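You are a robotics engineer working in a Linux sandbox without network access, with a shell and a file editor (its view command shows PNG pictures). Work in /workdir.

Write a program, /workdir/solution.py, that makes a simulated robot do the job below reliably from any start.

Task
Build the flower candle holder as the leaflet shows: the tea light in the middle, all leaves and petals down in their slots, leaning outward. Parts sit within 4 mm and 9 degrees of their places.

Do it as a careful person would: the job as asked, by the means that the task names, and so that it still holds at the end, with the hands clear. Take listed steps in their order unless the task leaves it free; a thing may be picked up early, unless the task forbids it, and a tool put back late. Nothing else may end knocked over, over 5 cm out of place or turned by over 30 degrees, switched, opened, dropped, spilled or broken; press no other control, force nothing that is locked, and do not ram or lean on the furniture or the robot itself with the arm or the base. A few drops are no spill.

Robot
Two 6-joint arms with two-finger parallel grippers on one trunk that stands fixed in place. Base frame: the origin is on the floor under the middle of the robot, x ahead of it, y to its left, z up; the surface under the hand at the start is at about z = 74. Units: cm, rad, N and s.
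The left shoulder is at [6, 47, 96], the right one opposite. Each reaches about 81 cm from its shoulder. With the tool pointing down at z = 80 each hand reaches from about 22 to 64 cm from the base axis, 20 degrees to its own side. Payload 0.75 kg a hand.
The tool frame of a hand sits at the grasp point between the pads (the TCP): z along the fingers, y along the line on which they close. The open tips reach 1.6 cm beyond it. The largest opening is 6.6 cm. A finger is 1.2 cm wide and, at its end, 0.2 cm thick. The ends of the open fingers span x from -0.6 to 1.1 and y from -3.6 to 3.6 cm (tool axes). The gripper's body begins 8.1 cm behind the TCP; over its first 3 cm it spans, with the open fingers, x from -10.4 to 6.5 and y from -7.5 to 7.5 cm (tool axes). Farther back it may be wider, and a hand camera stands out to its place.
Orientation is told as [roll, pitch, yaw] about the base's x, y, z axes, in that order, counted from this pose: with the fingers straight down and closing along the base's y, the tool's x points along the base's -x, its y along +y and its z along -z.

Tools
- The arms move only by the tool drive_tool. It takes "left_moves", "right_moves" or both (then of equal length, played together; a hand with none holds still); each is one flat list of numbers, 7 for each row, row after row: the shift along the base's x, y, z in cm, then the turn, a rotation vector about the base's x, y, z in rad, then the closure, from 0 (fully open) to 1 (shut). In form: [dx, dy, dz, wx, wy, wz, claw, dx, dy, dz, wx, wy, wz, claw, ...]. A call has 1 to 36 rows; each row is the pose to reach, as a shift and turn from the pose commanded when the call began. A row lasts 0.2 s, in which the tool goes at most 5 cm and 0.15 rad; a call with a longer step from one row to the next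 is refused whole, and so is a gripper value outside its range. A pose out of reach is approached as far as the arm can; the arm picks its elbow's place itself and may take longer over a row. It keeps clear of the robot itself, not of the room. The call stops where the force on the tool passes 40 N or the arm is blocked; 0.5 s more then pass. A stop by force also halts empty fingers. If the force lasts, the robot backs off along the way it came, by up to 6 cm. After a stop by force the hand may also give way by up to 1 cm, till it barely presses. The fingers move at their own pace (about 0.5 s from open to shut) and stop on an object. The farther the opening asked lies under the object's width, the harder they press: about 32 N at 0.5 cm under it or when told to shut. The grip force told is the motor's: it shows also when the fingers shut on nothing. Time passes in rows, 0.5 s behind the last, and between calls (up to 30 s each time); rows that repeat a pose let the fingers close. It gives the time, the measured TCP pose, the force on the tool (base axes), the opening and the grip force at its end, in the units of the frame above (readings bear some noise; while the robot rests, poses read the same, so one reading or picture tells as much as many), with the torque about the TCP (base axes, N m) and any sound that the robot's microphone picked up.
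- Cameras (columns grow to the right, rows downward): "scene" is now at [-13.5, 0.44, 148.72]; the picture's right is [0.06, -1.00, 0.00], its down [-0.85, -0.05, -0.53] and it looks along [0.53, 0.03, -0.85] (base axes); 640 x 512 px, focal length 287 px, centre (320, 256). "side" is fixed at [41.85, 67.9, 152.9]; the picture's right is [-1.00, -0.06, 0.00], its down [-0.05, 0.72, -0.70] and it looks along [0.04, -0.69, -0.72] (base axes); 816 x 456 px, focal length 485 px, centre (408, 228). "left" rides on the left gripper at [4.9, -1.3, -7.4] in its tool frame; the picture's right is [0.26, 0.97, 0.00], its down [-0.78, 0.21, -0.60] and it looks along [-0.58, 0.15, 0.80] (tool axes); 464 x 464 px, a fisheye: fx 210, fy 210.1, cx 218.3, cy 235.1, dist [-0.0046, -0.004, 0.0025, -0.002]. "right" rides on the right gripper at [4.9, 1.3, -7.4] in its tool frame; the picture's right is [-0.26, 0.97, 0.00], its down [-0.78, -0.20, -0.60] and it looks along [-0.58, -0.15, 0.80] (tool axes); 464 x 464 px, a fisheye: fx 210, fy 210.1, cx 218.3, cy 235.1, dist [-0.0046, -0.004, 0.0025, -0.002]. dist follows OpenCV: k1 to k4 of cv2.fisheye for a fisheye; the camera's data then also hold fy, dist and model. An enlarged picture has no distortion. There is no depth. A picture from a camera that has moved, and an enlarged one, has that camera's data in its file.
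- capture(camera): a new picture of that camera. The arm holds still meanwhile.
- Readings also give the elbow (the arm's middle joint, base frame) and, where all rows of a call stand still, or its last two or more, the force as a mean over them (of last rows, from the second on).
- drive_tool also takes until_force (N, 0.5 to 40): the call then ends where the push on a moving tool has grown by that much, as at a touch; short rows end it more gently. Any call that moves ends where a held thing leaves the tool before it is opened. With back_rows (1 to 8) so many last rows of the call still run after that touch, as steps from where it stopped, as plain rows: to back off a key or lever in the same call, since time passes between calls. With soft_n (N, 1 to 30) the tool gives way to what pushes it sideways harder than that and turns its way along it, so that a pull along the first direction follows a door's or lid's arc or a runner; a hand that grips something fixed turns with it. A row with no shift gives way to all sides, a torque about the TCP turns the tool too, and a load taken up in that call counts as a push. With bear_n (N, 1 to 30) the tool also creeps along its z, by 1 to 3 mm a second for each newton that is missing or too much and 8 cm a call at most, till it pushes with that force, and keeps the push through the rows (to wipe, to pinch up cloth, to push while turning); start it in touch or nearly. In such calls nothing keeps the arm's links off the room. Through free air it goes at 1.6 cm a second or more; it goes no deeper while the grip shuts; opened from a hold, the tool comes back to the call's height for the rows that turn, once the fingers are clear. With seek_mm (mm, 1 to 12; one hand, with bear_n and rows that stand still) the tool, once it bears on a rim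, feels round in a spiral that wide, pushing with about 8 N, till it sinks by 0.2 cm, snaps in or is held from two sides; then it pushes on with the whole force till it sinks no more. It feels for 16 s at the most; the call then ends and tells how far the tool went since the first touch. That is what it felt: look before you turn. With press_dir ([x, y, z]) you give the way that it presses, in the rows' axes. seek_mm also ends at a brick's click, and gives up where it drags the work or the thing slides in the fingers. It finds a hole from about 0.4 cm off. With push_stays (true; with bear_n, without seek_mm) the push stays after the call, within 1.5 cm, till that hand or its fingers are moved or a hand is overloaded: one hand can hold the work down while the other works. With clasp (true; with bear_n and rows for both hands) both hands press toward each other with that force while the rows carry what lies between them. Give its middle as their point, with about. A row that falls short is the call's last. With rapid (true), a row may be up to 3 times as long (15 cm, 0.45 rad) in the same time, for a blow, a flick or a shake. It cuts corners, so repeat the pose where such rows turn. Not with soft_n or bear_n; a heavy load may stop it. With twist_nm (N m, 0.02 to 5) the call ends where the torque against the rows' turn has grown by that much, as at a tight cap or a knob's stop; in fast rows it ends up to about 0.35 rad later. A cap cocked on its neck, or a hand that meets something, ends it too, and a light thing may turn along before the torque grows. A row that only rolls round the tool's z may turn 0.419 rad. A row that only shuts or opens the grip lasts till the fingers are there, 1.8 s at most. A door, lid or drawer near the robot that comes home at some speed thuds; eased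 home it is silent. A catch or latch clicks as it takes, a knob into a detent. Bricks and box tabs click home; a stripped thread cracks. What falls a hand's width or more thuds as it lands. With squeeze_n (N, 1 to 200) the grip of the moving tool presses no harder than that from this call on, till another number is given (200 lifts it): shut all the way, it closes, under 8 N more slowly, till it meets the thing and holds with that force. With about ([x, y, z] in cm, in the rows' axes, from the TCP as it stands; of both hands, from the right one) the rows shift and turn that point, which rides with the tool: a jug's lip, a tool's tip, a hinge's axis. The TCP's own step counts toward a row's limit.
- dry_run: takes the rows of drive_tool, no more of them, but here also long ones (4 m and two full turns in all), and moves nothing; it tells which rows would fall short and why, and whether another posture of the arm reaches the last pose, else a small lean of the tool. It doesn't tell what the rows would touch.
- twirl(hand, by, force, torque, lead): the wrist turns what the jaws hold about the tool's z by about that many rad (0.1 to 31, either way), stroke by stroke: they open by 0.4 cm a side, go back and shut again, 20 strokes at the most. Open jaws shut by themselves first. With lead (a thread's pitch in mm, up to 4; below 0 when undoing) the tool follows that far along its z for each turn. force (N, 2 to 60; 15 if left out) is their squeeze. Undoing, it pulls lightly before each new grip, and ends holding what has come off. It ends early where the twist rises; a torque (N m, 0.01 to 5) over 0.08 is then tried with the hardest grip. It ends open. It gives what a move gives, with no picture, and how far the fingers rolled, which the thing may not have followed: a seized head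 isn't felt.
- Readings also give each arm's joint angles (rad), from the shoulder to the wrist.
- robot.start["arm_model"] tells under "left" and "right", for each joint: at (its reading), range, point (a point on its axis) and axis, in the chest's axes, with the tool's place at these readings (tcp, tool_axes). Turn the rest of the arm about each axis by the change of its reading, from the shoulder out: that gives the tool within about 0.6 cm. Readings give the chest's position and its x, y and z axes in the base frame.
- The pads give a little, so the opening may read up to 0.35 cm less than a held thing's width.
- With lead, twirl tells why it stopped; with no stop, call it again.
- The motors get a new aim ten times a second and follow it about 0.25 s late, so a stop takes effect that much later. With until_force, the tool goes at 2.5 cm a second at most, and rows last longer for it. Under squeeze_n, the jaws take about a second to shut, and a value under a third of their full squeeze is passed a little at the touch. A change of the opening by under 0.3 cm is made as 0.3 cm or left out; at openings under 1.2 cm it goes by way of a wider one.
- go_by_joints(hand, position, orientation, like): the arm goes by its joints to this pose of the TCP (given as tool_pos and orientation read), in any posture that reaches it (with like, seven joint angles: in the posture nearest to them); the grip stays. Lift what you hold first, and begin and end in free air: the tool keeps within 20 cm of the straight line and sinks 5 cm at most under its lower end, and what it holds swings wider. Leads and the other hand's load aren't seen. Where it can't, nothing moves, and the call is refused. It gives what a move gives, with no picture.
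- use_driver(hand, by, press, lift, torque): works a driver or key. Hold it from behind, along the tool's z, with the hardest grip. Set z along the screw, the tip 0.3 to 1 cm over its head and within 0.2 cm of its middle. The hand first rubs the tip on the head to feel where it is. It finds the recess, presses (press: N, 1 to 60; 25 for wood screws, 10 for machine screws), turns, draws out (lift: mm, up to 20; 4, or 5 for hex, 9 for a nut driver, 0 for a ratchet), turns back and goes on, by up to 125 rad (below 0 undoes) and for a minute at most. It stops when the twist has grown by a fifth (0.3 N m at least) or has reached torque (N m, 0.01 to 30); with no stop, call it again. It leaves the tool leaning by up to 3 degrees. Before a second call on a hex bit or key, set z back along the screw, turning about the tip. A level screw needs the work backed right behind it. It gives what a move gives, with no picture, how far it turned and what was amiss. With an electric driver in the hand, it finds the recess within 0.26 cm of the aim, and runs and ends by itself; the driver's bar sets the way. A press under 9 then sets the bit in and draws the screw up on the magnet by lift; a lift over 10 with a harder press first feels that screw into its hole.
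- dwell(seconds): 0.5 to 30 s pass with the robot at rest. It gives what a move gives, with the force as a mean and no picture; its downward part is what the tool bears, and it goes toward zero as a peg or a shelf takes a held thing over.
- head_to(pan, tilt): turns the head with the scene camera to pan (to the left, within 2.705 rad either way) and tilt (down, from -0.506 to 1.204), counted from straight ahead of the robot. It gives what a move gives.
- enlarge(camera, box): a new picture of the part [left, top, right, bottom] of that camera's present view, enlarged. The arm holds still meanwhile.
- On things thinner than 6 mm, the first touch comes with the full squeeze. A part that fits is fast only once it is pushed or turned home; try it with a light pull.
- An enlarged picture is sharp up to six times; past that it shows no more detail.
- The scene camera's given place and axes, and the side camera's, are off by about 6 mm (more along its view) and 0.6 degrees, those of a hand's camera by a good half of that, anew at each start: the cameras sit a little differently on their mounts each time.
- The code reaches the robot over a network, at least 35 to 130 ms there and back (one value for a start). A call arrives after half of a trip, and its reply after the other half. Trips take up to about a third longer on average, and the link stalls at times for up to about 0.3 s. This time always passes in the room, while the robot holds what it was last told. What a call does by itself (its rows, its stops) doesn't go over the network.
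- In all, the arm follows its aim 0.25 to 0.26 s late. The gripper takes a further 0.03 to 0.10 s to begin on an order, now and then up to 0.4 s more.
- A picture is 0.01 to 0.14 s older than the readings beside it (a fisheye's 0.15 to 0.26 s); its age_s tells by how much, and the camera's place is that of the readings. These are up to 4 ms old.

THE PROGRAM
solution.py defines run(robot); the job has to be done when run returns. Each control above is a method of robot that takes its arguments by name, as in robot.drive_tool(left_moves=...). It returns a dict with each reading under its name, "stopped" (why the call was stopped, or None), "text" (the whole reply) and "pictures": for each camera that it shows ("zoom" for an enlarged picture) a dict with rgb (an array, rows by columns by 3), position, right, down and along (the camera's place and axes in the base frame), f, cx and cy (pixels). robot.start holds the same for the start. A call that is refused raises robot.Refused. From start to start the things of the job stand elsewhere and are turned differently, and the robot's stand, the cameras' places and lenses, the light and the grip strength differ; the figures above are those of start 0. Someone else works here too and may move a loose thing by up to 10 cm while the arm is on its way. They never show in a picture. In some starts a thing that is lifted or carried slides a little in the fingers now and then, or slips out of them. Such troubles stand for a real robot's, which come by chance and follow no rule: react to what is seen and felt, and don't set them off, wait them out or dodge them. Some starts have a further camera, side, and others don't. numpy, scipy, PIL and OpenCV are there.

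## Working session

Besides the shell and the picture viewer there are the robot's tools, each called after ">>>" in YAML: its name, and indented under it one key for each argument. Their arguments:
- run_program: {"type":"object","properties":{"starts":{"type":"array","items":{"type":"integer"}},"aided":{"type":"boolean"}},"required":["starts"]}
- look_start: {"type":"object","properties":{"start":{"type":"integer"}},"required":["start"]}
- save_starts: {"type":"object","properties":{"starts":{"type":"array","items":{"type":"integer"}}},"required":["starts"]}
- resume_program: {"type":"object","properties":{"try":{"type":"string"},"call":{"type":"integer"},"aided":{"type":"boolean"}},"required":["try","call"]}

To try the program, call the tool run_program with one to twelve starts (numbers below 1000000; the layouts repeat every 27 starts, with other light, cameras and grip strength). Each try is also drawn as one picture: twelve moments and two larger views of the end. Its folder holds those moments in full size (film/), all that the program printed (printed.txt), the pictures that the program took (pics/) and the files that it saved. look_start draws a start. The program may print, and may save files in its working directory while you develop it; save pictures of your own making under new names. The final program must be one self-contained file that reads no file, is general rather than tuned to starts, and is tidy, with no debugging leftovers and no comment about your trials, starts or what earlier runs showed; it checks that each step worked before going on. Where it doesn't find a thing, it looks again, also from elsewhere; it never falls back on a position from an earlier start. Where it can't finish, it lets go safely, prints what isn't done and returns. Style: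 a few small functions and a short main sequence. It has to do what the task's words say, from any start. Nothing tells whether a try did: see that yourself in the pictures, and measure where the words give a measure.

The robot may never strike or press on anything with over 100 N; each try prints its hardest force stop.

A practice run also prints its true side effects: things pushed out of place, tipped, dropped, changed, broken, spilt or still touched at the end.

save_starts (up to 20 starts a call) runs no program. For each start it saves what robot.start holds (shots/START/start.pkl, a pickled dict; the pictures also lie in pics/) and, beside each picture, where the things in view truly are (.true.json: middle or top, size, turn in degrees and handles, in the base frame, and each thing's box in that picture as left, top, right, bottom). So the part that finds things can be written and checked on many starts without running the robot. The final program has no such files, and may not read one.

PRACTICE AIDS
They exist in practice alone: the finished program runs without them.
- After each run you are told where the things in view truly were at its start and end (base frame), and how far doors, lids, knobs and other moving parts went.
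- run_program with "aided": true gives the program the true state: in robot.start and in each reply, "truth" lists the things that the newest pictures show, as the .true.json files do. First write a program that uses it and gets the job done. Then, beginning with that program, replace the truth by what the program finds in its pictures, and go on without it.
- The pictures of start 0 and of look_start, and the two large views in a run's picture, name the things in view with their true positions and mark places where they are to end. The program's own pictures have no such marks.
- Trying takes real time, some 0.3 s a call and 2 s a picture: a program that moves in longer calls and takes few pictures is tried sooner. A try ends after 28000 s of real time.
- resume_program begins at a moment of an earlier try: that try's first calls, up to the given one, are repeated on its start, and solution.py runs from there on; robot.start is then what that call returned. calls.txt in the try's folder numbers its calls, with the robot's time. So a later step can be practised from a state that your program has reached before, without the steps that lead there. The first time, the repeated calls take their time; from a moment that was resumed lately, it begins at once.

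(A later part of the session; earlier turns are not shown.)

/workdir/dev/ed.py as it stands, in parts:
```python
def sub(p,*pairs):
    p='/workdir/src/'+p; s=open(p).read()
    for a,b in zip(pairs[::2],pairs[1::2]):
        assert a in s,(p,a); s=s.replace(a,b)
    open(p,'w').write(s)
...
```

```bash
cd /workdir; sed -n 860,1180p solution.py
```

```text
    slack, tries = (2, 3, 2, .2, .2, .2), []
    for swing in (0, 15, -15, 30, -30):
        start = guess @ swung(swing, part.waist)
        tries.append(fit(views[:1], [part.shape], start, slack, (0.4, 0.3, 0.2, 0.1), part.waist, lowest=lowest))
        if tries[-1][1] > 0.75:
            break
    where, share = max(tries, key=lambda found: found[1] + 0.15 * (found is tries[0]))
    if share < 0.45:
        raise Trouble(f'the {part.name} has shifted in the fingers')
    return fit(views, [part.shape], where, slack, (0.1, 0.05, 0.03), part.waist, lowest=lowest)[0]


class Picking:
    """A thing about to be taken; the hand's camera keeps its pose, 'where', up to date."""

    def __init__(self, arm, flower, clutter, part, where):
        self.arm, self.flower, self.clutter, self.part, self.where = arm, flower, clutter, part, where
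        if part is LIGHT and stands(where):
            self.where = upright(where[:3, 3], np.radians(bearing(arm, where[:3, 3])))

    @property
    def obstacles(self):
        return np.vstack([self.clutter, self.flower.solid])

    def best(self, grips, seat=None):
        """Cost and grip of the easiest way to take the thing, and to bring it to a seat if one is given."""
        arm, obstacles, floor, best = self.arm, self.obstacles, lowest_point(self.part, self.where), (np.inf, None)
        for grip in sorted(grips, key=lambda grip: grip.cost):
            tool, cost = self.where @ grip.hold, grip.cost
            if cost < best[0] and tool[2, 2] < -0.6:
                cost += arm.strain_near(tool) + arm.reluctance(tool)
                cost += 4 * (1 + tool[2, 2]) if seat is None else seat_strain(arm, self.part, seat, grip.hold)
                if cost < best[0]:
                    cost += crowding(tool, obstacles, grip.width, floor)
                    best = min(best, (cost, grip), key=lambda option: option[0])
        return best

    def approach(self, grip, gap, radius):
        """Brings the fingers to a gap short of their grip, and looks again."""
        tool = self.where @ grip.hold @ pose((0, 0, -gap))
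        self.arm.travel(tool) if gap > 5 else self.arm.move(tool, 1.5 if gap else 1)
        self.where = see_loose(self.flower.hidden_in(self.arm.look()), self.part, self.where, radius)

    def grip(self, grips, seat=None):
        """Closes in on the thing with the best of some grips and shuts the fingers."""
        grip = self.best(grips, seat)[1]
        if grip is None:
            raise Trouble(f'the {self.part.name} is out of reach')
        try:
            self.close_in(grip, grips, seat)
        except Trouble:
            self.arm.missed.append(self.where @ grip.hold)
            raise

    def close_in(self, grip, grips, seat):
        arm = self.arm
        arm.open(grip.width + GRIP_PLAY)
        self.approach(grip, 7, 5)
        alike = [other for other in grips if other.width == grip.width and angle_between(other.hold, grip.hold) < 0.5]
        grip = self.best(alike, seat)[1] or grip
        self.approach(grip, 3, 1.5)
        for _ in range(3):
            self.approach(grip, 0, 0.6)
            if np.abs(inverse(self.where @ grip.hold) @ arm.tool)[:3, 3].max() < 0.15:
                break
        arm.grasp(self.part, self.where, grip.width)
        if grip.width == self.part.tab:  # the pads set a tab square
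            arm.hold = aim(TAB_MIDDLE, 0, lean_of(grip.hold), 0, 180 * (grip.hold[1, 1] < 0)) @ pose(-PAD)

    def take(self, grips, seat=None):
        self.grip(grips, seat)
        self.draw_out() if stands(self.where) and self.part is not LIGHT else self.lift()

    def lift(self):
        """Lifts the thing, first shifting it out from under anything that overhangs it."""
        obstacles, points = KDTree(self.obstacles), apply(self.where, self.part.solid)

        def cost(shift):
            way = [shift * share + (0, 0, 0.5) for share in (0.5, 1)] + [shift + (0, 0, up) for up in range(1, 7)]
            gaps = np.array([obstacles.query(points + step)[0].min() for step in way])
            return np.sum(np.maximum(0, 0.7 - gaps)) + 0.1 * np.linalg.norm(shift)

        shift, start = min([np.zeros(3), *circle(2, 0, 12), *circle(4, 0, 12)], key=cost), self.arm.tool
        for height in (0.5, 4)[not shift.any():]:
            self.arm.move_joints(self.arm.solve(pose(shift + (0, 0, height)) @ start), 0.7)

    def draw_out(self):
        """Sets a gripped part straight in its slot, where it would jam otherwise, and lifts it clear."""
        arm, part = self.arm, self.part
        standing, tab = arm.held, box((-TAB_THICKNESS / 2,), (-0.3, 0, 0.3), (-0.5, -0.7, -0.9))
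        for lean in (-3, -5, -1, -4):
            straight = standing @ swung(lean, TAB_MIDDLE) @ arm.hold
            arm.move(straight, 0.3, free=False)
            arm.move(raised(straight, 2.5), 0.4, free=False)
            for _ in range(2):
                view = arm.look()
                if np.mean(view.classes_at(apply(see_held(part, arm.held, [view]), tab)) == part.colour) > 0.7:
                    return
                arm.wiggle()
        arm.move(straight, 0.3)
        arm.open()
        raise Trouble(f'the {part.name} is stuck in its slot')


# ---------------------------------------------------------------- putting things in

class Placing:
    """A held thing on its way into its seat, both followed by the hand's camera."""

    def __init__(self, arm, flower, part, number):
        self.arm, self.flower, self.part, self.slot = arm, flower, part, part.slots[number]
        if part is LIGHT:
            self.slot = inverse(flower.level) @ facing(arm, flower.level @ self.slot, arm.hold)
        arm.travel(raised(flower.level @ self.slot, part.depth + 5) @ arm.hold)
        view = arm.look()
        arm.hold = inverse(see_held(part, arm.held, [view])) @ arm.tool
        view.hide(part.shape, arm.held, 1)
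        flower.find(view, 4)

    @property
    def offset(self):
        """The held thing's pose relative to its seat."""
        return inverse(self.flower.pose @ self.slot) @ self.arm.held

    def look(self):
        views = [self.arm.look()]
        views.append(self.arm.look_closely(views[0], apply(self.arm.held, (0, 0, -0.8))))
        self.flower.track(views)
        lowest = 0.1 - (inverse(self.flower.pose) @ self.arm.held)[2, 3]
        self.arm.hold = inverse(see_held(self.part, self.arm.held, views, lowest)) @ self.arm.tool

    def go(self, place, pace, free=True):
        """Brings the thing to a place relative to its seat.

        The wrist's true tilt is not quite the read one, so the base looks tilted while the arm's shifts stay level.
        """
        goal = self.flower.pose @ self.slot @ pose(place)
        shift = (goal - self.arm.held)[:3, 3]
        drift = pose(np.cross(np.cross(self.flower.pose[:3, 2], (0, 0, 1)), shift))
        self.flower.pose = drift @ self.flower.pose
        self.arm.move(drift @ goal @ self.arm.hold, pace, free)

    @property
    def lower_end(self):
        """Where the thing's lower end is, from the middle of the seat's mouth."""
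        return apply(self.offset, (0, 0, -self.part.depth))

    @property
    def entered(self):
        return self.lower_end[2] < -0.3

    def enter(self):
        """Feels for the seat with light touches, aiming off by what they miss, till the lower end is in."""
        depth, lead = self.part.depth, np.array([0.03, 0.0])
        self.go((*lead, depth + 1.5), 1)
        self.look()
        for _ in range(8):
            self.go((*lead, depth + 0.7), 0.5)
            self.look()
            self.go((*lead, depth - 0.45), 0.3, free=False)
            self.look()
            lead = (lead - 0.5 * self.lower_end[:2]).clip(-0.25, 0.25)
            if not self.entered and np.hypot(*self.lower_end[:2]) < 0.16:
                self.arm.lean(0.6)
                self.arm.wiggle()
                self.look()
            if self.entered:
                return
            self.arm.move(raised(self.arm.tool, 0.6), 0.5)
        raise Trouble(f'the {self.part.name} does not go in')

    def push_home(self):
        for force in (1,) if self.part is LIGHT else (1, 2.5, 4):
            self.go((0, 0, 0), 0.3, free=False)
            self.arm.lean(force)
            if force > 2:
                self.arm.wiggle()
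            self.look()
            if not self.entered:
                raise Trouble(f'the {self.part.name} has come out again')
            if self.offset[2, 3] < 0.12:
                return


def check_seated(view, flower, part, number):
    """Counts a seat as filled if the picture shows its thing down in it."""
    seat = flower.pose @ part.slots[number]
    where, share = fit([view], [part.shape], seat @ SLOUCH, (2, 3, 1, .02, .02, .5), (.6, .4, .3, .2, .1, .05),
                       TAB_MIDDLE, lowest=0.3 - part.slots[number][2, 3])
    off = inverse(seat) @ where
    if share < 0.6 or off[2, 3] > 0.3 or off[2, 2] < np.cos(np.radians(8)):
        raise Trouble(f'the {part.name} is not quite in')
    flower.filled[part.name].add(number)


def put_in(arm, flower, part, number):
    placing = Placing(arm, flower, part, number)
    placing.enter()
    try:
        placing.push_home()
    finally:
        if placing.entered:
            arm.release(part.width)
            view = arm.look()
            flower.track([view])
            check_seated(view, flower, part, number)


# ---------------------------------------------------------------- things that lie loose

LAYING_SQUEEZE = 10


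def reach_to(arms, place):
    return max(np.linalg.norm((place - arm.shoulder)[:2]) for arm in arms)


def gap_to(points, place):
    return np.linalg.norm((points - place)[:, :2], axis=1).min()


def see_lying(view, part, near):
    """The pose of a loose thing, from among all the ways in which it may lie near a place."""
    def cover(where):
        template = template_of(view, part.shape, where)
        return np.sum(template * inside - 0.5 * (template > 0) * outside)

    def settle(start):
        slid = slide_onto(view, part.shape, start, 4)
        sight = apply(slid, part.waist) - view.camera[:3, 3]
        return slide_onto(view, part.shape, pose(sight * (start - slid)[2, 3] / min(sight[2], -3)) @ slid, 1)

    inside, outside = np.isin(view.classes, part.shape.inside), np.isin(view.classes, part.shape.outside)
    rests = part.rests + [pose(-part.waist * (1, 1, 0))] * (part is not LIGHT)
    starts = [upright((*near[:2], floor), yaw) @ rest for rest in rests
              for floor, yaw in zip(itertools.cycle((TABLE_TOP, BASE_TOP)), np.radians(range(0, 360, 10)))]
    if part is LIGHT:
        starts = [start for start in starts if apply(inverse(start), view.camera[:3, 3])[2] > 2]
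    starts = sorted(map(settle, starts), key=cover, reverse=True)
    slack = (10, 10, 0.1 if part is LIGHT else 10, 2, 2, 2)
    fits = [fit([view], [part.shape], start, slack, (.8, .6, .4, .3, .2, .1, .05), part.waist) for start in starts[:12]]
    where, share = max(fits, key=lambda found: found[1] + cover(found[0]) / max(1, cover(starts[0]))
                       + 0.2 * min(0, lowest_point(part, found[0]) - TABLE_TOP + 0.5))
    if share < 0.55:
        raise Trouble(f'the {part.name} is not clearly seen')
    return where


def look_for(arm, flower, part, near, obstacles):
    """Looks at a place from above, and from other sides if the thing doesn't show clearly."""
    def cost(tool):
        sight = np.linspace(near, apply(tool, CAMERA), 10)[2:]
        blocked = np.mean(np.linalg.norm(sight[:, None] - obstacles, axis=2).min(1) < 2)
        return (arm.strain(tool) + crowding(tool, obstacles, FULL_OPENING) + 10 * (1 + tool[2, 2]) + 6 * blocked
                + 0.2 * abs(arm.solve(tool)[5]))

    tools = [aim(near, bearing(arm, near) + turn, pitch) @ pose((0, 0, -back))
             for turn in range(-150, 151, 30) for pitch in (8, 16, 26, 36) for back in (7, 10)]
    costs = np.array([cost(tool) for tool in tools]) + np.resize((0, 1), len(tools))
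    arm.open()
    for _ in range(4):
        if costs.min() == np.inf:
            break
        tool = tools[costs.argmin()]
        arm.travel(tool)
        try:
            return see_lying(flower.hidden_in(arm.look()), part, near)
        except Trouble:
            costs += [3 * (1 + other[:3, 0] @ tool[:3, 0]) for other in tools]
    raise Trouble(f'no {part.name} at {near[:2].round()}')


def lies_ready(part, where):
    """Whether a thing lies the way from which it can be taken to be put in."""
    return where[2, :3] @ part.rests[0][2, :3] > np.cos(np.radians(22))


def laying_path(part, rest, hold):
    """Tool poses that lay a held thing down in a way of resting, at the origin.

    If the hand can't lean that far, the thing's end is drawn over the table so that it swings between the pads.
    """
    way, pinch, where, tools = np.sign(lean_of(rest @ hold)), apply(hold, PAD), rest, []
    while len(tools) < 20:
        for swing in range(0, 240, 3):
            tool = where @ swung(way * swing, pinch) @ hold
            if apply(tool, BODY)[:, 2].min() > 2.5 and abs(lean_of(tool)) < 72:
                break
        tools.insert(0, pose((way * 0.5 * len(tools), 0, 0)) @ tool)
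        if swing == 0:
            break
        turned = swung(way * 8, (0, 0, 0)) @ where
        edge = part.solid[apply(turned, part.solid)[:, 2].argmin()]
        where = pose(apply(where, edge) * (1, 1, 0) - apply(turned, edge)) @ turned
    return tools


def free_place(arm, tools, obstacles):
    """A pose on the table about which the arm can take some tool poses with ease."""
    def remoteness(spot):
        return (max(0, 13 - gap_to(obstacles, spot)) + 0.3 * max(0, abs(reach_to([arm], spot) - 38) - 6)
                + 0.05 * np.linalg.norm(spot - arm.tool[:3, 3]))

    def cost(place):
        strain = sum(arm.strain_near(place @ tool) for tool in tools) + remoteness(place[:3, 3]) / 4
        return strain if strain == np.inf else strain + sum(crowding(place @ tool, obstacles, 5, 0) for tool in tools)

    spots = sorted(box(range(28, 47, 3), range(-44, 45, 4), (TABLE_TOP,)), key=remoteness)[:10]
    return min((upright(spot, yaw) for spot in spots for yaw in np.radians(range(0, 360, 15))), key=cost)


def lay_down(arm, obstacles):
    """Lays the held thing on a free part of the table: ready to be taken or, failing that, ready to be turned."""
    part = arm.part
    paths = [laying_path(part, rest, arm.hold) for rest in part.rests]
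    path, again = min(paths, key=lambda tools: max(len(tools), 10)), aim((0, 0, 2.5), 0, 10 if part is LIGHT else -38)
    place = free_place(arm, [path[0], path[len(path) // 2], path[-1], again], obstacles)
    arm.travel(raised(place, 1.5) @ path[0])
    if len(path) > 1:
        arm.squeeze(LAYING_SQUEEZE)
    for tool in path[1:]:
```

```bash
cd /workdir; sed -n 1180,1480p solution.py
```

```text
    for tool in path[1:]:
        arm.move(raised(place, 0.8) @ tool, 0.7, free=False)
    arm.touch_down()
    arm.open(arm.opening + 1.5)
    arm.move(raised(arm.tool, 4), 1)
    return np.r_[place[:2, 3], LYING_HEIGHT]


# ---------------------------------------------------------------- moving the base

EASY_REACH, LONGEST_REACH, LANE = 54.5, 59.0, 10.5


def sliding_goal(start, radius, obstacles, drawback):
    """The best place to slide a round thing to, straight past obstacles; 'drawback' rates the places themselves."""
    def cost(spot):
        gaps = tree.query(np.linspace(start[:2], spot[:2], 12)[1:])[0] - radius
        return drawback(spot) + 0.1 * np.linalg.norm(spot - start) + 3 * max(0, 1 - gaps.min()) + max(0, 5 - gaps[-1])

    tree = KDTree(obstacles[:, :2])
    return min(box(range(28, 46), range(-20, 21), start[2:]), key=cost)


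def slide_light(picking, goal, pressure):
    """Slides the tea light, and whatever it sits in, to a place; 'pressure' is how far below that the arm aims."""
    picking.grip(PLACING_GRIPS[LIGHT.name])
    arm, start, way = picking.arm, picking.arm.tool, (goal - picking.where[:3, 3]) * (1, 1, 0)
    try:
        for share in np.linspace(0, 1, int(np.linalg.norm(way) / 3) + 3):
            arm.move_joints(arm.solve(pose(way * share - (0, 0, pressure)) @ start), 0.7, free=False)
    finally:
        arm.release(LIGHT.width)


def pull_by_light(arm, flower, clutter, goal):
    """Pulls the base by the tea light in it, and checks that this still sits."""
    slide_light(Picking(arm, flower, clutter, LIGHT, flower.level @ LIGHT.slots[0]), goal, 1)
    flower.pose = upright(goal, heading(flower.pose))
    flower.filled[LIGHT.name].clear()
    view = arm.look()
    flower.find(view, 4)
    check_seated(view, flower, LIGHT, 0)


def easiest_touch(arm, place, obstacles):
    """Azimuth and pitch of the easiest way to bring the fingertips to a place."""
    def cost(turn, pitch):
        tool = tip_at(place, bearing(arm, place) + turn, pitch)
        return 2 * arm.strain_near(tool) + (pitch / 15) ** 2 + (turn / 90) ** 2 + crowding(tool, obstacles, 0)

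    turn, pitch = min(itertools.product(range(-90, 91, 15), range(6, 46, 3)), key=lambda angles: cost(*angles))
    return bearing(arm, place) + turn, pitch


def pull_by_hollow(arm, flower, clutter, goal):
    """Pulls the empty base with the fingertips in its middle."""
    arm.open()
    for height, radius in ((9, 12), (2.5, 3)):
        azimuth, pitch = easiest_touch(arm, flower.level[:3, 3], clutter)
        tool = tip_at(flower.level[:3, 3] + (0, 0, height), azimuth, pitch)
        arm.travel(tool) if height > 5 else arm.move(tool, 2)
        flower.find(arm.look(), radius)
    base = flower.pose[:3, 3]
    arm.open(1.0)
    arm.move(tip_at(base + (0, 0, 0.8), azimuth, pitch), 1)
    way = (goal - base) * (1, 1, 0) * (1 + 1.2 / np.linalg.norm(goal - base))
    for share in np.linspace(0, 1, int(np.linalg.norm(way) / 3) + 3):
        tool = tip_at(base + way * share - (0, 0, HOLE_DEPTH + 1), azimuth, pitch - max(0, pitch - 15) * share)
        arm.move_joints(arm.solve(tool), 0.7, free=False)
    arm.move(raised(arm.tool, 3), 1)
    flower.pose = upright(goal, heading(flower.pose))


# ---------------------------------------------------------------- the job

MOST_SETBACKS = 25


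class Job:
    """Both arms, the flower and the last survey of the table."""

    def __init__(self, robot):
        self.robot, self.flower, self.first_view, self.scene = robot, Flower(), None, None
        self.arms = Arm(robot, 'left'), Arm(robot, 'right')
        self.handicaps = {}  # of the seats, for the thing in hand; none if it is held so that it can't go in
        self.tried = []  # places where loose things have been sought
        self.done, self.setbacks = False, 0

    @property
    def holder(self):
        return next((arm for arm in self.arms if arm.part), None)

    def nearest_arm(self, place):
        return self.arms[int(place[1] < -3)]

    def seat(self, part, number):
        return self.flower.level @ part.slots[number]

    def clutter(self, but=None):
        """Points on all that stands about, the flower aside."""
        return np.vstack([self.scene.clutter] + [place + circle(radius, 0, 8) for radius in (1, 2.5) for places in
                                                 self.scene.strays.values() for place in places if place is not but])

    def obstacles(self, but=None):
        return np.vstack([self.clutter(but), self.flower.solid])

    def tries(self, place):
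        return sum(np.linalg.norm(place - other) < 4 for other in self.tried)

    def overviews(self):
        """Pictures of the whole table: from the head, then from each hand."""
        for arm in self.arms:
            arm.park()
        for window in ([150, 150, 490, 400], [90, 100, 550, 440]):
            picture = self.robot.enlarge(camera='scene', box=window)['pictures']['zoom']
            view = View(picture, white_balance(View(picture)))
            self.first_view = self.first_view or view
            yield view
        for arm in self.arms:
            if not arm.part:
                arm.open()
                arm.travel(aim((42, 20 * arm.side, 104)))
                view = arm.look([60, 20, 380, 340])
                arm.park()
                yield view

    def look_around(self, part):
        """Surveys the table, from elsewhere too if the base or one of the things still needed doesn't show."""
        def missing(scene):
            loose = sum(self.tries(place) < 2 for place in scene.strays[part.name])
            return len(self.flower.empty(part)) - len(scene.stock[part.name]) - loose - bool(self.holder)

        scenes = []
        for scene in filter(None, (survey(view, self.first_view, self.flower) for view in self.overviews())):
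            scenes.append(scene)
            if missing(scene) <= 0:
                break
        if not scenes:
            raise Trouble('the base is not in view')
        self.scene = min(scenes, key=missing)._replace(base=scenes[0].base, clutter=scenes[0].clutter)
        if np.linalg.norm((self.scene.base - self.flower.pose[:3, 3])[:2]) > 3:
            self.flower.pose = upright(self.scene.base, heading(self.flower.pose))

    def take(self, picking, number):
        picking.take(PLACING_GRIPS[picking.part.name], self.seat(picking.part, number))
        self.handicaps = {k: 3 * (k != number) for k in self.flower.empty(picking.part)}

    def take_from_stand(self, part):
        """Takes the part nearest to the robot, for the slot that leaves the easiest moves for all."""
        sources, numbers = self.scene.stock[part.name], self.flower.empty(part)
        arm = self.nearest_arm(sources[0][:3, 3])
        pickings = [Picking(arm, self.flower, ROBOT_FRONT, part, source) for source in sources]
        costs = np.array([[min(99, picking.best(PLACING_GRIPS[part.name], self.seat(part, k))[0]) for k in numbers]
                          for picking in pickings])
        row, column = min(zip(*linear_sum_assignment(costs)), key=lambda pair: sources[pair[0]][0, 3])
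        self.take(pickings[row], numbers[column])

    def ways_to_take(self, picking, detour):
        """Costs of taking a loose thing for each empty seat, and under None of fetching it to lay it down anew."""
        part, where, costs = picking.part, picking.where, {}
        if stands(where) or lies_ready(part, where):
            costs = {k: picking.best(PLACING_GRIPS[part.name], self.seat(part, k))[0] for k in self.flower.empty(part)}
        if not stands(where):
            costs[None] = picking.best(FETCHING_GRIPS[part.name])[0] + detour
        return costs

    def take_loose(self, part, near):
        """Takes a loose thing with the arm that does it best, laying it down anew first if it lies awkwardly."""
        arm, clutter = self.nearest_arm(near), self.clutter(but=near)
        for detour in (4, 12, 20, 28):
            where = look_for(arm, self.flower, part, near, np.vstack([clutter, self.flower.solid]))
            pickings = [Picking(each, self.flower, clutter, part, where) for each in self.arms]
            ways = {(picking, number): cost + 2 * (picking.arm is not arm) for picking in pickings
                    for number, cost in self.ways_to_take(picking, detour).items()}
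            picking, number = min(ways, key=ways.get)
            if picking.arm is not arm:
                arm.park()
                arm = picking.arm
            if number is not None:
                return self.take(picking, number)
            picking.take(FETCHING_GRIPS[part.name])
            near = lay_down(arm, picking.obstacles)
        raise Trouble(f'the {part.name} does not come to lie right')

    def take_next(self, part):
        """Takes a loose thing if any is missing from its stand, else one from the stand."""
        stock, near = self.scene.stock[part.name], min(self.scene.strays[part.name], key=self.tries, default=None)
        self.handicaps = {}
        if near is not None and (not stock or len(stock) < len(self.flower.empty(part)) and self.tries(near) < 4):
            self.tried.append(near)
            self.take_loose(part, near)
        elif stock:
            self.take_from_stand(part)
        else:
            raise Trouble(f'no {part.name} is in view')

    def clear_lane(self, arm, lane):
        """Slides the loose tea light aside if it stands near a line of points."""
        for near in self.scene.strays[LIGHT.name]:
            if gap_to(lane, near) < LANE and self.tries(near) < 2:
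                self.tried.append(near)
                clutter, obstacles = self.clutter(but=near), self.obstacles(but=near)
                where = look_for(arm, self.flower, LIGHT, near, obstacles)
                goal = sliding_goal(where[:3, 3], LIGHT.width, obstacles,
                                    lambda spot: 2 * max(0, LANE + 1 - gap_to(lane, spot)) - 0.05 * arm.side * spot[1])
                slide_light(Picking(arm, self.flower, clutter, LIGHT, where), goal, 0)

    def bring_base_near(self):
        """Pulls the base to a free place that both arms reach well."""
        base, clutter = self.flower.level[:3, 3], self.scene.clutter
        goal = sliding_goal(base, BASE_RADIUS, clutter, lambda spot: max(0, reach_to(self.arms, spot) - EASY_REACH))
        arm = min(self.arms, key=lambda arm: (arm is self.holder, arm is not self.nearest_arm(base)))
        if self.flower.empty(LIGHT):
            self.clear_lane(arm, np.linspace(base, goal, 20))
            pull_by_hollow(arm, self.flower, clutter, goal)
        else:
            pull_by_light(arm, self.flower, clutter, goal)

    def put_in(self):
        """Puts the thing in hand into the easiest seat; if none will do, it is laid down to be taken anew."""
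        arm, part = self.holder, self.holder.part
        costs = {k: handicap + seat_strain(arm, part, self.seat(part, k), arm.hold)
                 for k, handicap in self.handicaps.items()}
        if min(costs.values(), default=np.inf) > 15:
            lay_down(arm, self.obstacles())
            raise Trouble(f'the {part.name} could not be put in as it was held')
        number = min(costs, key=costs.get)
        self.handicaps[number] += 6
        put_in(arm, self.flower, part, number)

    def inspect(self):
        """Looks at the finished flower from above; a seat whose part doesn't show counts as empty again."""
        arm = self.arms[0]
        self.arms[1].park()
        arm.travel(aim(self.flower.pose[:3, 3] + (7, 0, 16), 0, 0))
        view = arm.look()
        self.flower.find(view, 6)
        for part in KIT:
            self.flower.filled[part.name] = {k for k, slot in enumerate(part.slots)
                                             if shows(view, part, self.flower.pose @ slot @ SLOUCH) > 0.2}
        self.done = not any(self.flower.empty(part) for part in KIT)

    def step(self):
        """Adds the next thing in the leaflet's order or, when all are in, checks the whole."""
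        part = next((part for part in KIT if self.flower.empty(part)), None)
        if part is None:
            return self.inspect()
        self.look_around(part)
        for _ in range(2):
            if reach_to(self.arms, self.flower.pose[:3, 3]) > LONGEST_REACH:
                self.bring_base_near()
                self.look_around(part)
        if not self.holder:
            self.take_next(part)
        self.put_in()

    def attempt(self, action):
        """Runs a step, first opening any fingers that have lost their thing."""
        try:
            for arm in self.arms:
                if arm.part and arm.opening < arm.gripped - 0.5:
                    arm.open()
            action()
        except (Trouble, self.robot.Refused) as trouble:
            self.setbacks += 1

    def prepare(self):
        self.robot.head_to(pan=0, tilt=0.9)
        for arm in self.arms:
            arm.calibrate()
            arm.park()

    def let_go(self):
        if self.holder:
            lay_down(self.holder, self.obstacles())


def run(robot):
    job = Job(robot)
    job.attempt(job.prepare)
    while not job.done and job.setbacks < MOST_SETBACKS:
        job.attempt(job.step)
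    job.attempt(job.let_go)
    for arm in job.arms:
        job.attempt(arm.park)
    if not job.done:
        print('Not finished. Empty seats:', {part.name: len(job.flower.empty(part)) for part in KIT})
```

```bash
cd /workdir; cat dev/strip.py; grep -n "trouble" src/z_main.py; cat dev/e_slip.py; cat dev/summ.py
```

```text
import ast,glob,re,collections
parts=[open(f).read().strip('\n') for f in sorted(glob.glob('/workdir/src/[a-z]_*.py'))]
s='\n\n\n'.join(parts)+'\n'; L=s.split('\n'); drop=set()
def is_trace(n): return isinstance(n,ast.Expr) and isinstance(n.value,ast.Call) and getattr(n.value.func,'id','')=='trace'
for n in ast.walk(ast.parse(s)):
    if is_trace(n): drop|=set(range(n.lineno-1,n.end_lineno))
s='\n'.join(l for i,l in enumerate(L) if i not in drop)
s=re.sub(r'\n{4,}','\n\n\n',s)
open('/workdir/solution.py','w').write(s); T=ast.parse(s)
print(len(s.splitlines()),'lines')
for i,l in enumerate(s.splitlines(),1):
    if len(l)>120 or l!=l.rstrip() or re.search(r'trace|snap|truth|\bopen\(\s*[\'"]',l): print(i,len(l),l)
uses=collections.Counter([n.id for n in ast.walk(T) if isinstance(n,ast.Name) and isinstance(n.ctx,ast.Load)]+[n.attr for n in ast.walk(T) if isinstance(n,ast.Attribute) and isinstance(n.ctx,ast.Load)])
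for n in ast.walk(T):
    if isinstance(n,(ast.FunctionDef,ast.ClassDef)):
        if not uses[n.name] and not n.name.startswith('__'): print('unused def',n.name)
    if isinstance(n,ast.FunctionDef):
        loads={m.id for m in ast.walk(n) if isinstance(m,ast.Name) and isinstance(m.ctx,ast.Load)}
        for v in {m.id for m in ast.walk(n) if isinstance(m,ast.Name) and isinstance(m.ctx,ast.Store)}|{a.arg for a in n.args.args}:
            if v not in loads and v not in('_','self'): print('unused local',n.name,v)
    if isinstance(n,ast.Attribute) and isinstance(n.ctx,ast.Store) and not uses[n.attr]: print('unused attr',n.attr)
for st in T.body:
    if isinstance(st,ast.Assign):
        for m in ast.walk(st):
            if isinstance(m,ast.Name) and isinstance(m.ctx,ast.Store) and not uses[m.id]: print('unused global',m.id)
    if isinstance(st,(ast.Import,ast.ImportFrom)):
        for a in st.names:
            if not uses[a.asname or a.name]: print('unused import',a.name)
import builtins
defined={m.id for m in ast.walk(T) if isinstance(m,ast.Name) and isinstance(m.ctx,ast.Store)}|{m.name for m in ast.walk(T) if isinstance(m,(ast.FunctionDef,ast.ClassDef,ast.ExceptHandler))}|{m.arg for m in ast.walk(T) if isinstance(m,ast.arg)}|{m.asname or m.name for m in ast.walk(T) if isinstance(m,ast.alias)}|set(dir(builtins))
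print('undefined',{m.id for m in ast.walk(T) if isinstance(m,ast.Name)}-defined)
exec(compile(s,'solution','exec'),{})
197:        except (Trouble, self.robot.Refused) as trouble:
199:            trace('TROUBLE', None, why=str(trouble)[:90])

MOST_SETBACKS=40
SLIP=dict(p=0.6,rows=(12,55),parts=('leaf','petal'),most=1); ST=dict(left=None,count={},rng=None)
_put=put_in
def put_in(arm,flower,part,number):
    if ST['rng'] is None: ST['rng']=np.random.default_rng(int(abs(arm.robot.start['left_tool_pos'][0])*1000)+SLIP.get('seed',0))
    key=part.name,len(flower.filled[part.name]); ST['left']=None
    if part.name in SLIP['parts'] and ST['count'].get(key,0)<SLIP['most']:
        ST['count'][key]=ST['count'].get(key,0)+1
        if ST['rng'].random()<SLIP['p']: ST['left']=int(ST['rng'].integers(*SLIP['rows']))
    try: _put(arm,flower,part,number)
    finally: ST['left']=None
_play0=Arm.play
def _slipping(s,path,**k):
    if ST['left'] is not None and s.part:
        if ST['left']<len(path):
            n=ST['left']; ST['left']=None
            if n: _play0(s,path[:n],**k)
            s.claw=max(0,1-(s.opening+1)/FULL_OPENING); trace('INJECT',None,at=s.tool[:3,3]); _play0(s,path[n:n+2]); s.part=None
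            raise Trouble('injected slip')
        ST['left']-=len(path)
    _play0(s,path,**k)
Arm.play=_slipping
# summ.py RUN : one line per start
import glob,sys,re
for R in sys.argv[1:]:
  for D in sorted(glob.glob(f'/workdir/runs/{int(R):03d}_*')):
    L=open(D+'/trace.txt').read().splitlines(); cur=''
    for l in L:
        if len(l.split())<2 or not l[0].isdigit(): continue
        n,tag=l.split()[:2]
        if tag=='=====': cur+=' |'+n+l.split('part=')[1][0].upper()+'*'*('*' in l)
        elif tag=='wiggle': cur+='w'
        elif tag=='push': cur+='p'
        elif tag=='miss': cur+='m'
        elif tag=='jam': cur+='J'
        elif tag=='drag': cur+='D'
        elif tag=='slide': cur+='A'
        elif tag=='fetch': cur+='F'
        elif tag=='lay': cur+='Y'
        elif tag=='final': cur+='!'
        elif tag=='OFFSET': cur+='.'
        elif tag=='SEATED': cur+='S'
        elif tag=='TROUBLE': cur+=f' <{n} {l.split("why=")[-1]}> '
    print(D.split('/')[-1],cur.replace('...p.S','+').replace('...p.p.S','+2'))
```

```bash
cd /workdir; sed -n 188,222p src/z_main.py; cat > dev/_e.py <<'EOF'
from ed import *
sub('z_main', """            self.setbacks += 1
""", """            self.setbacks += 1
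            print('Setback:', trouble)
""")
EOF
cat dev/ed.py
```

```text
        self.put_in()

    def attempt(self, action):
        """Runs a step, first opening any fingers that have lost their thing."""
        try:
            for arm in self.arms:
                if arm.part and arm.opening < arm.gripped - 0.5:
                    arm.open()
            action()
        except (Trouble, self.robot.Refused) as trouble:
            self.setbacks += 1
            trace('TROUBLE', None, why=str(trouble)[:90])

    def prepare(self):
        self.robot.head_to(pan=0, tilt=0.9)
        for arm in self.arms:
            arm.calibrate()
            arm.park()

    def let_go(self):
        if self.holder:
            lay_down(self.holder, self.obstacles())


def run(robot):
    job = Job(robot)
    job.attempt(job.prepare)
    while not job.done and job.setbacks < MOST_SETBACKS:
        job.attempt(job.step)
    job.attempt(job.let_go)
    for arm in job.arms:
        job.attempt(arm.park)
    if not job.done:
        print('Not finished. Empty seats:', {part.name: len(job.flower.empty(part)) for part in KIT})
def sub(p,*pairs):
    p='/workdir/src/'+p; s=open(p).read()
    for a,b in zip(pairs[::2],pairs[1::2]):
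        assert a in s,(p,a); s=s.replace(a,b)
    open(p,'w').write(s)
def between(p,a,b,new):
    p='/workdir/src/'+p; s=open(p).read(); i=s.index(a); j=s.index(b,i) if b else len(s)
    open(p,'w').write(s[:i]+new+s[j:])
```

```bash
cd /workdir/dev; sed -i "s/'z_main'/'z_main.py'/" _e.py; python _e.py; python strip.py; tail -32 ../solution.py; cp ../solution.py /tmp/clean_046.py
```

```text
1467 lines
unused def run
undefined set()
    def attempt(self, action):
        """Runs a step, first opening any fingers that have lost their thing."""
        try:
            for arm in self.arms:
                if arm.part and arm.opening < arm.gripped - 0.5:
                    arm.open()
            action()
        except (Trouble, self.robot.Refused) as trouble:
            self.setbacks += 1
            print('Setback:', trouble)

    def prepare(self):
        self.robot.head_to(pan=0, tilt=0.9)
        for arm in self.arms:
            arm.calibrate()
            arm.park()

    def let_go(self):
        if self.holder:
            lay_down(self.holder, self.obstacles())


def run(robot):
    job = Job(robot)
    job.attempt(job.prepare)
    while not job.done and job.setbacks < MOST_SETBACKS:
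        job.attempt(job.step)
    job.attempt(job.let_go)
    for arm in job.arms:
        job.attempt(arm.park)
    if not job.done:
        print('Not finished. Empty seats:', {part.name: len(job.flower.empty(part)) for part in KIT})
```

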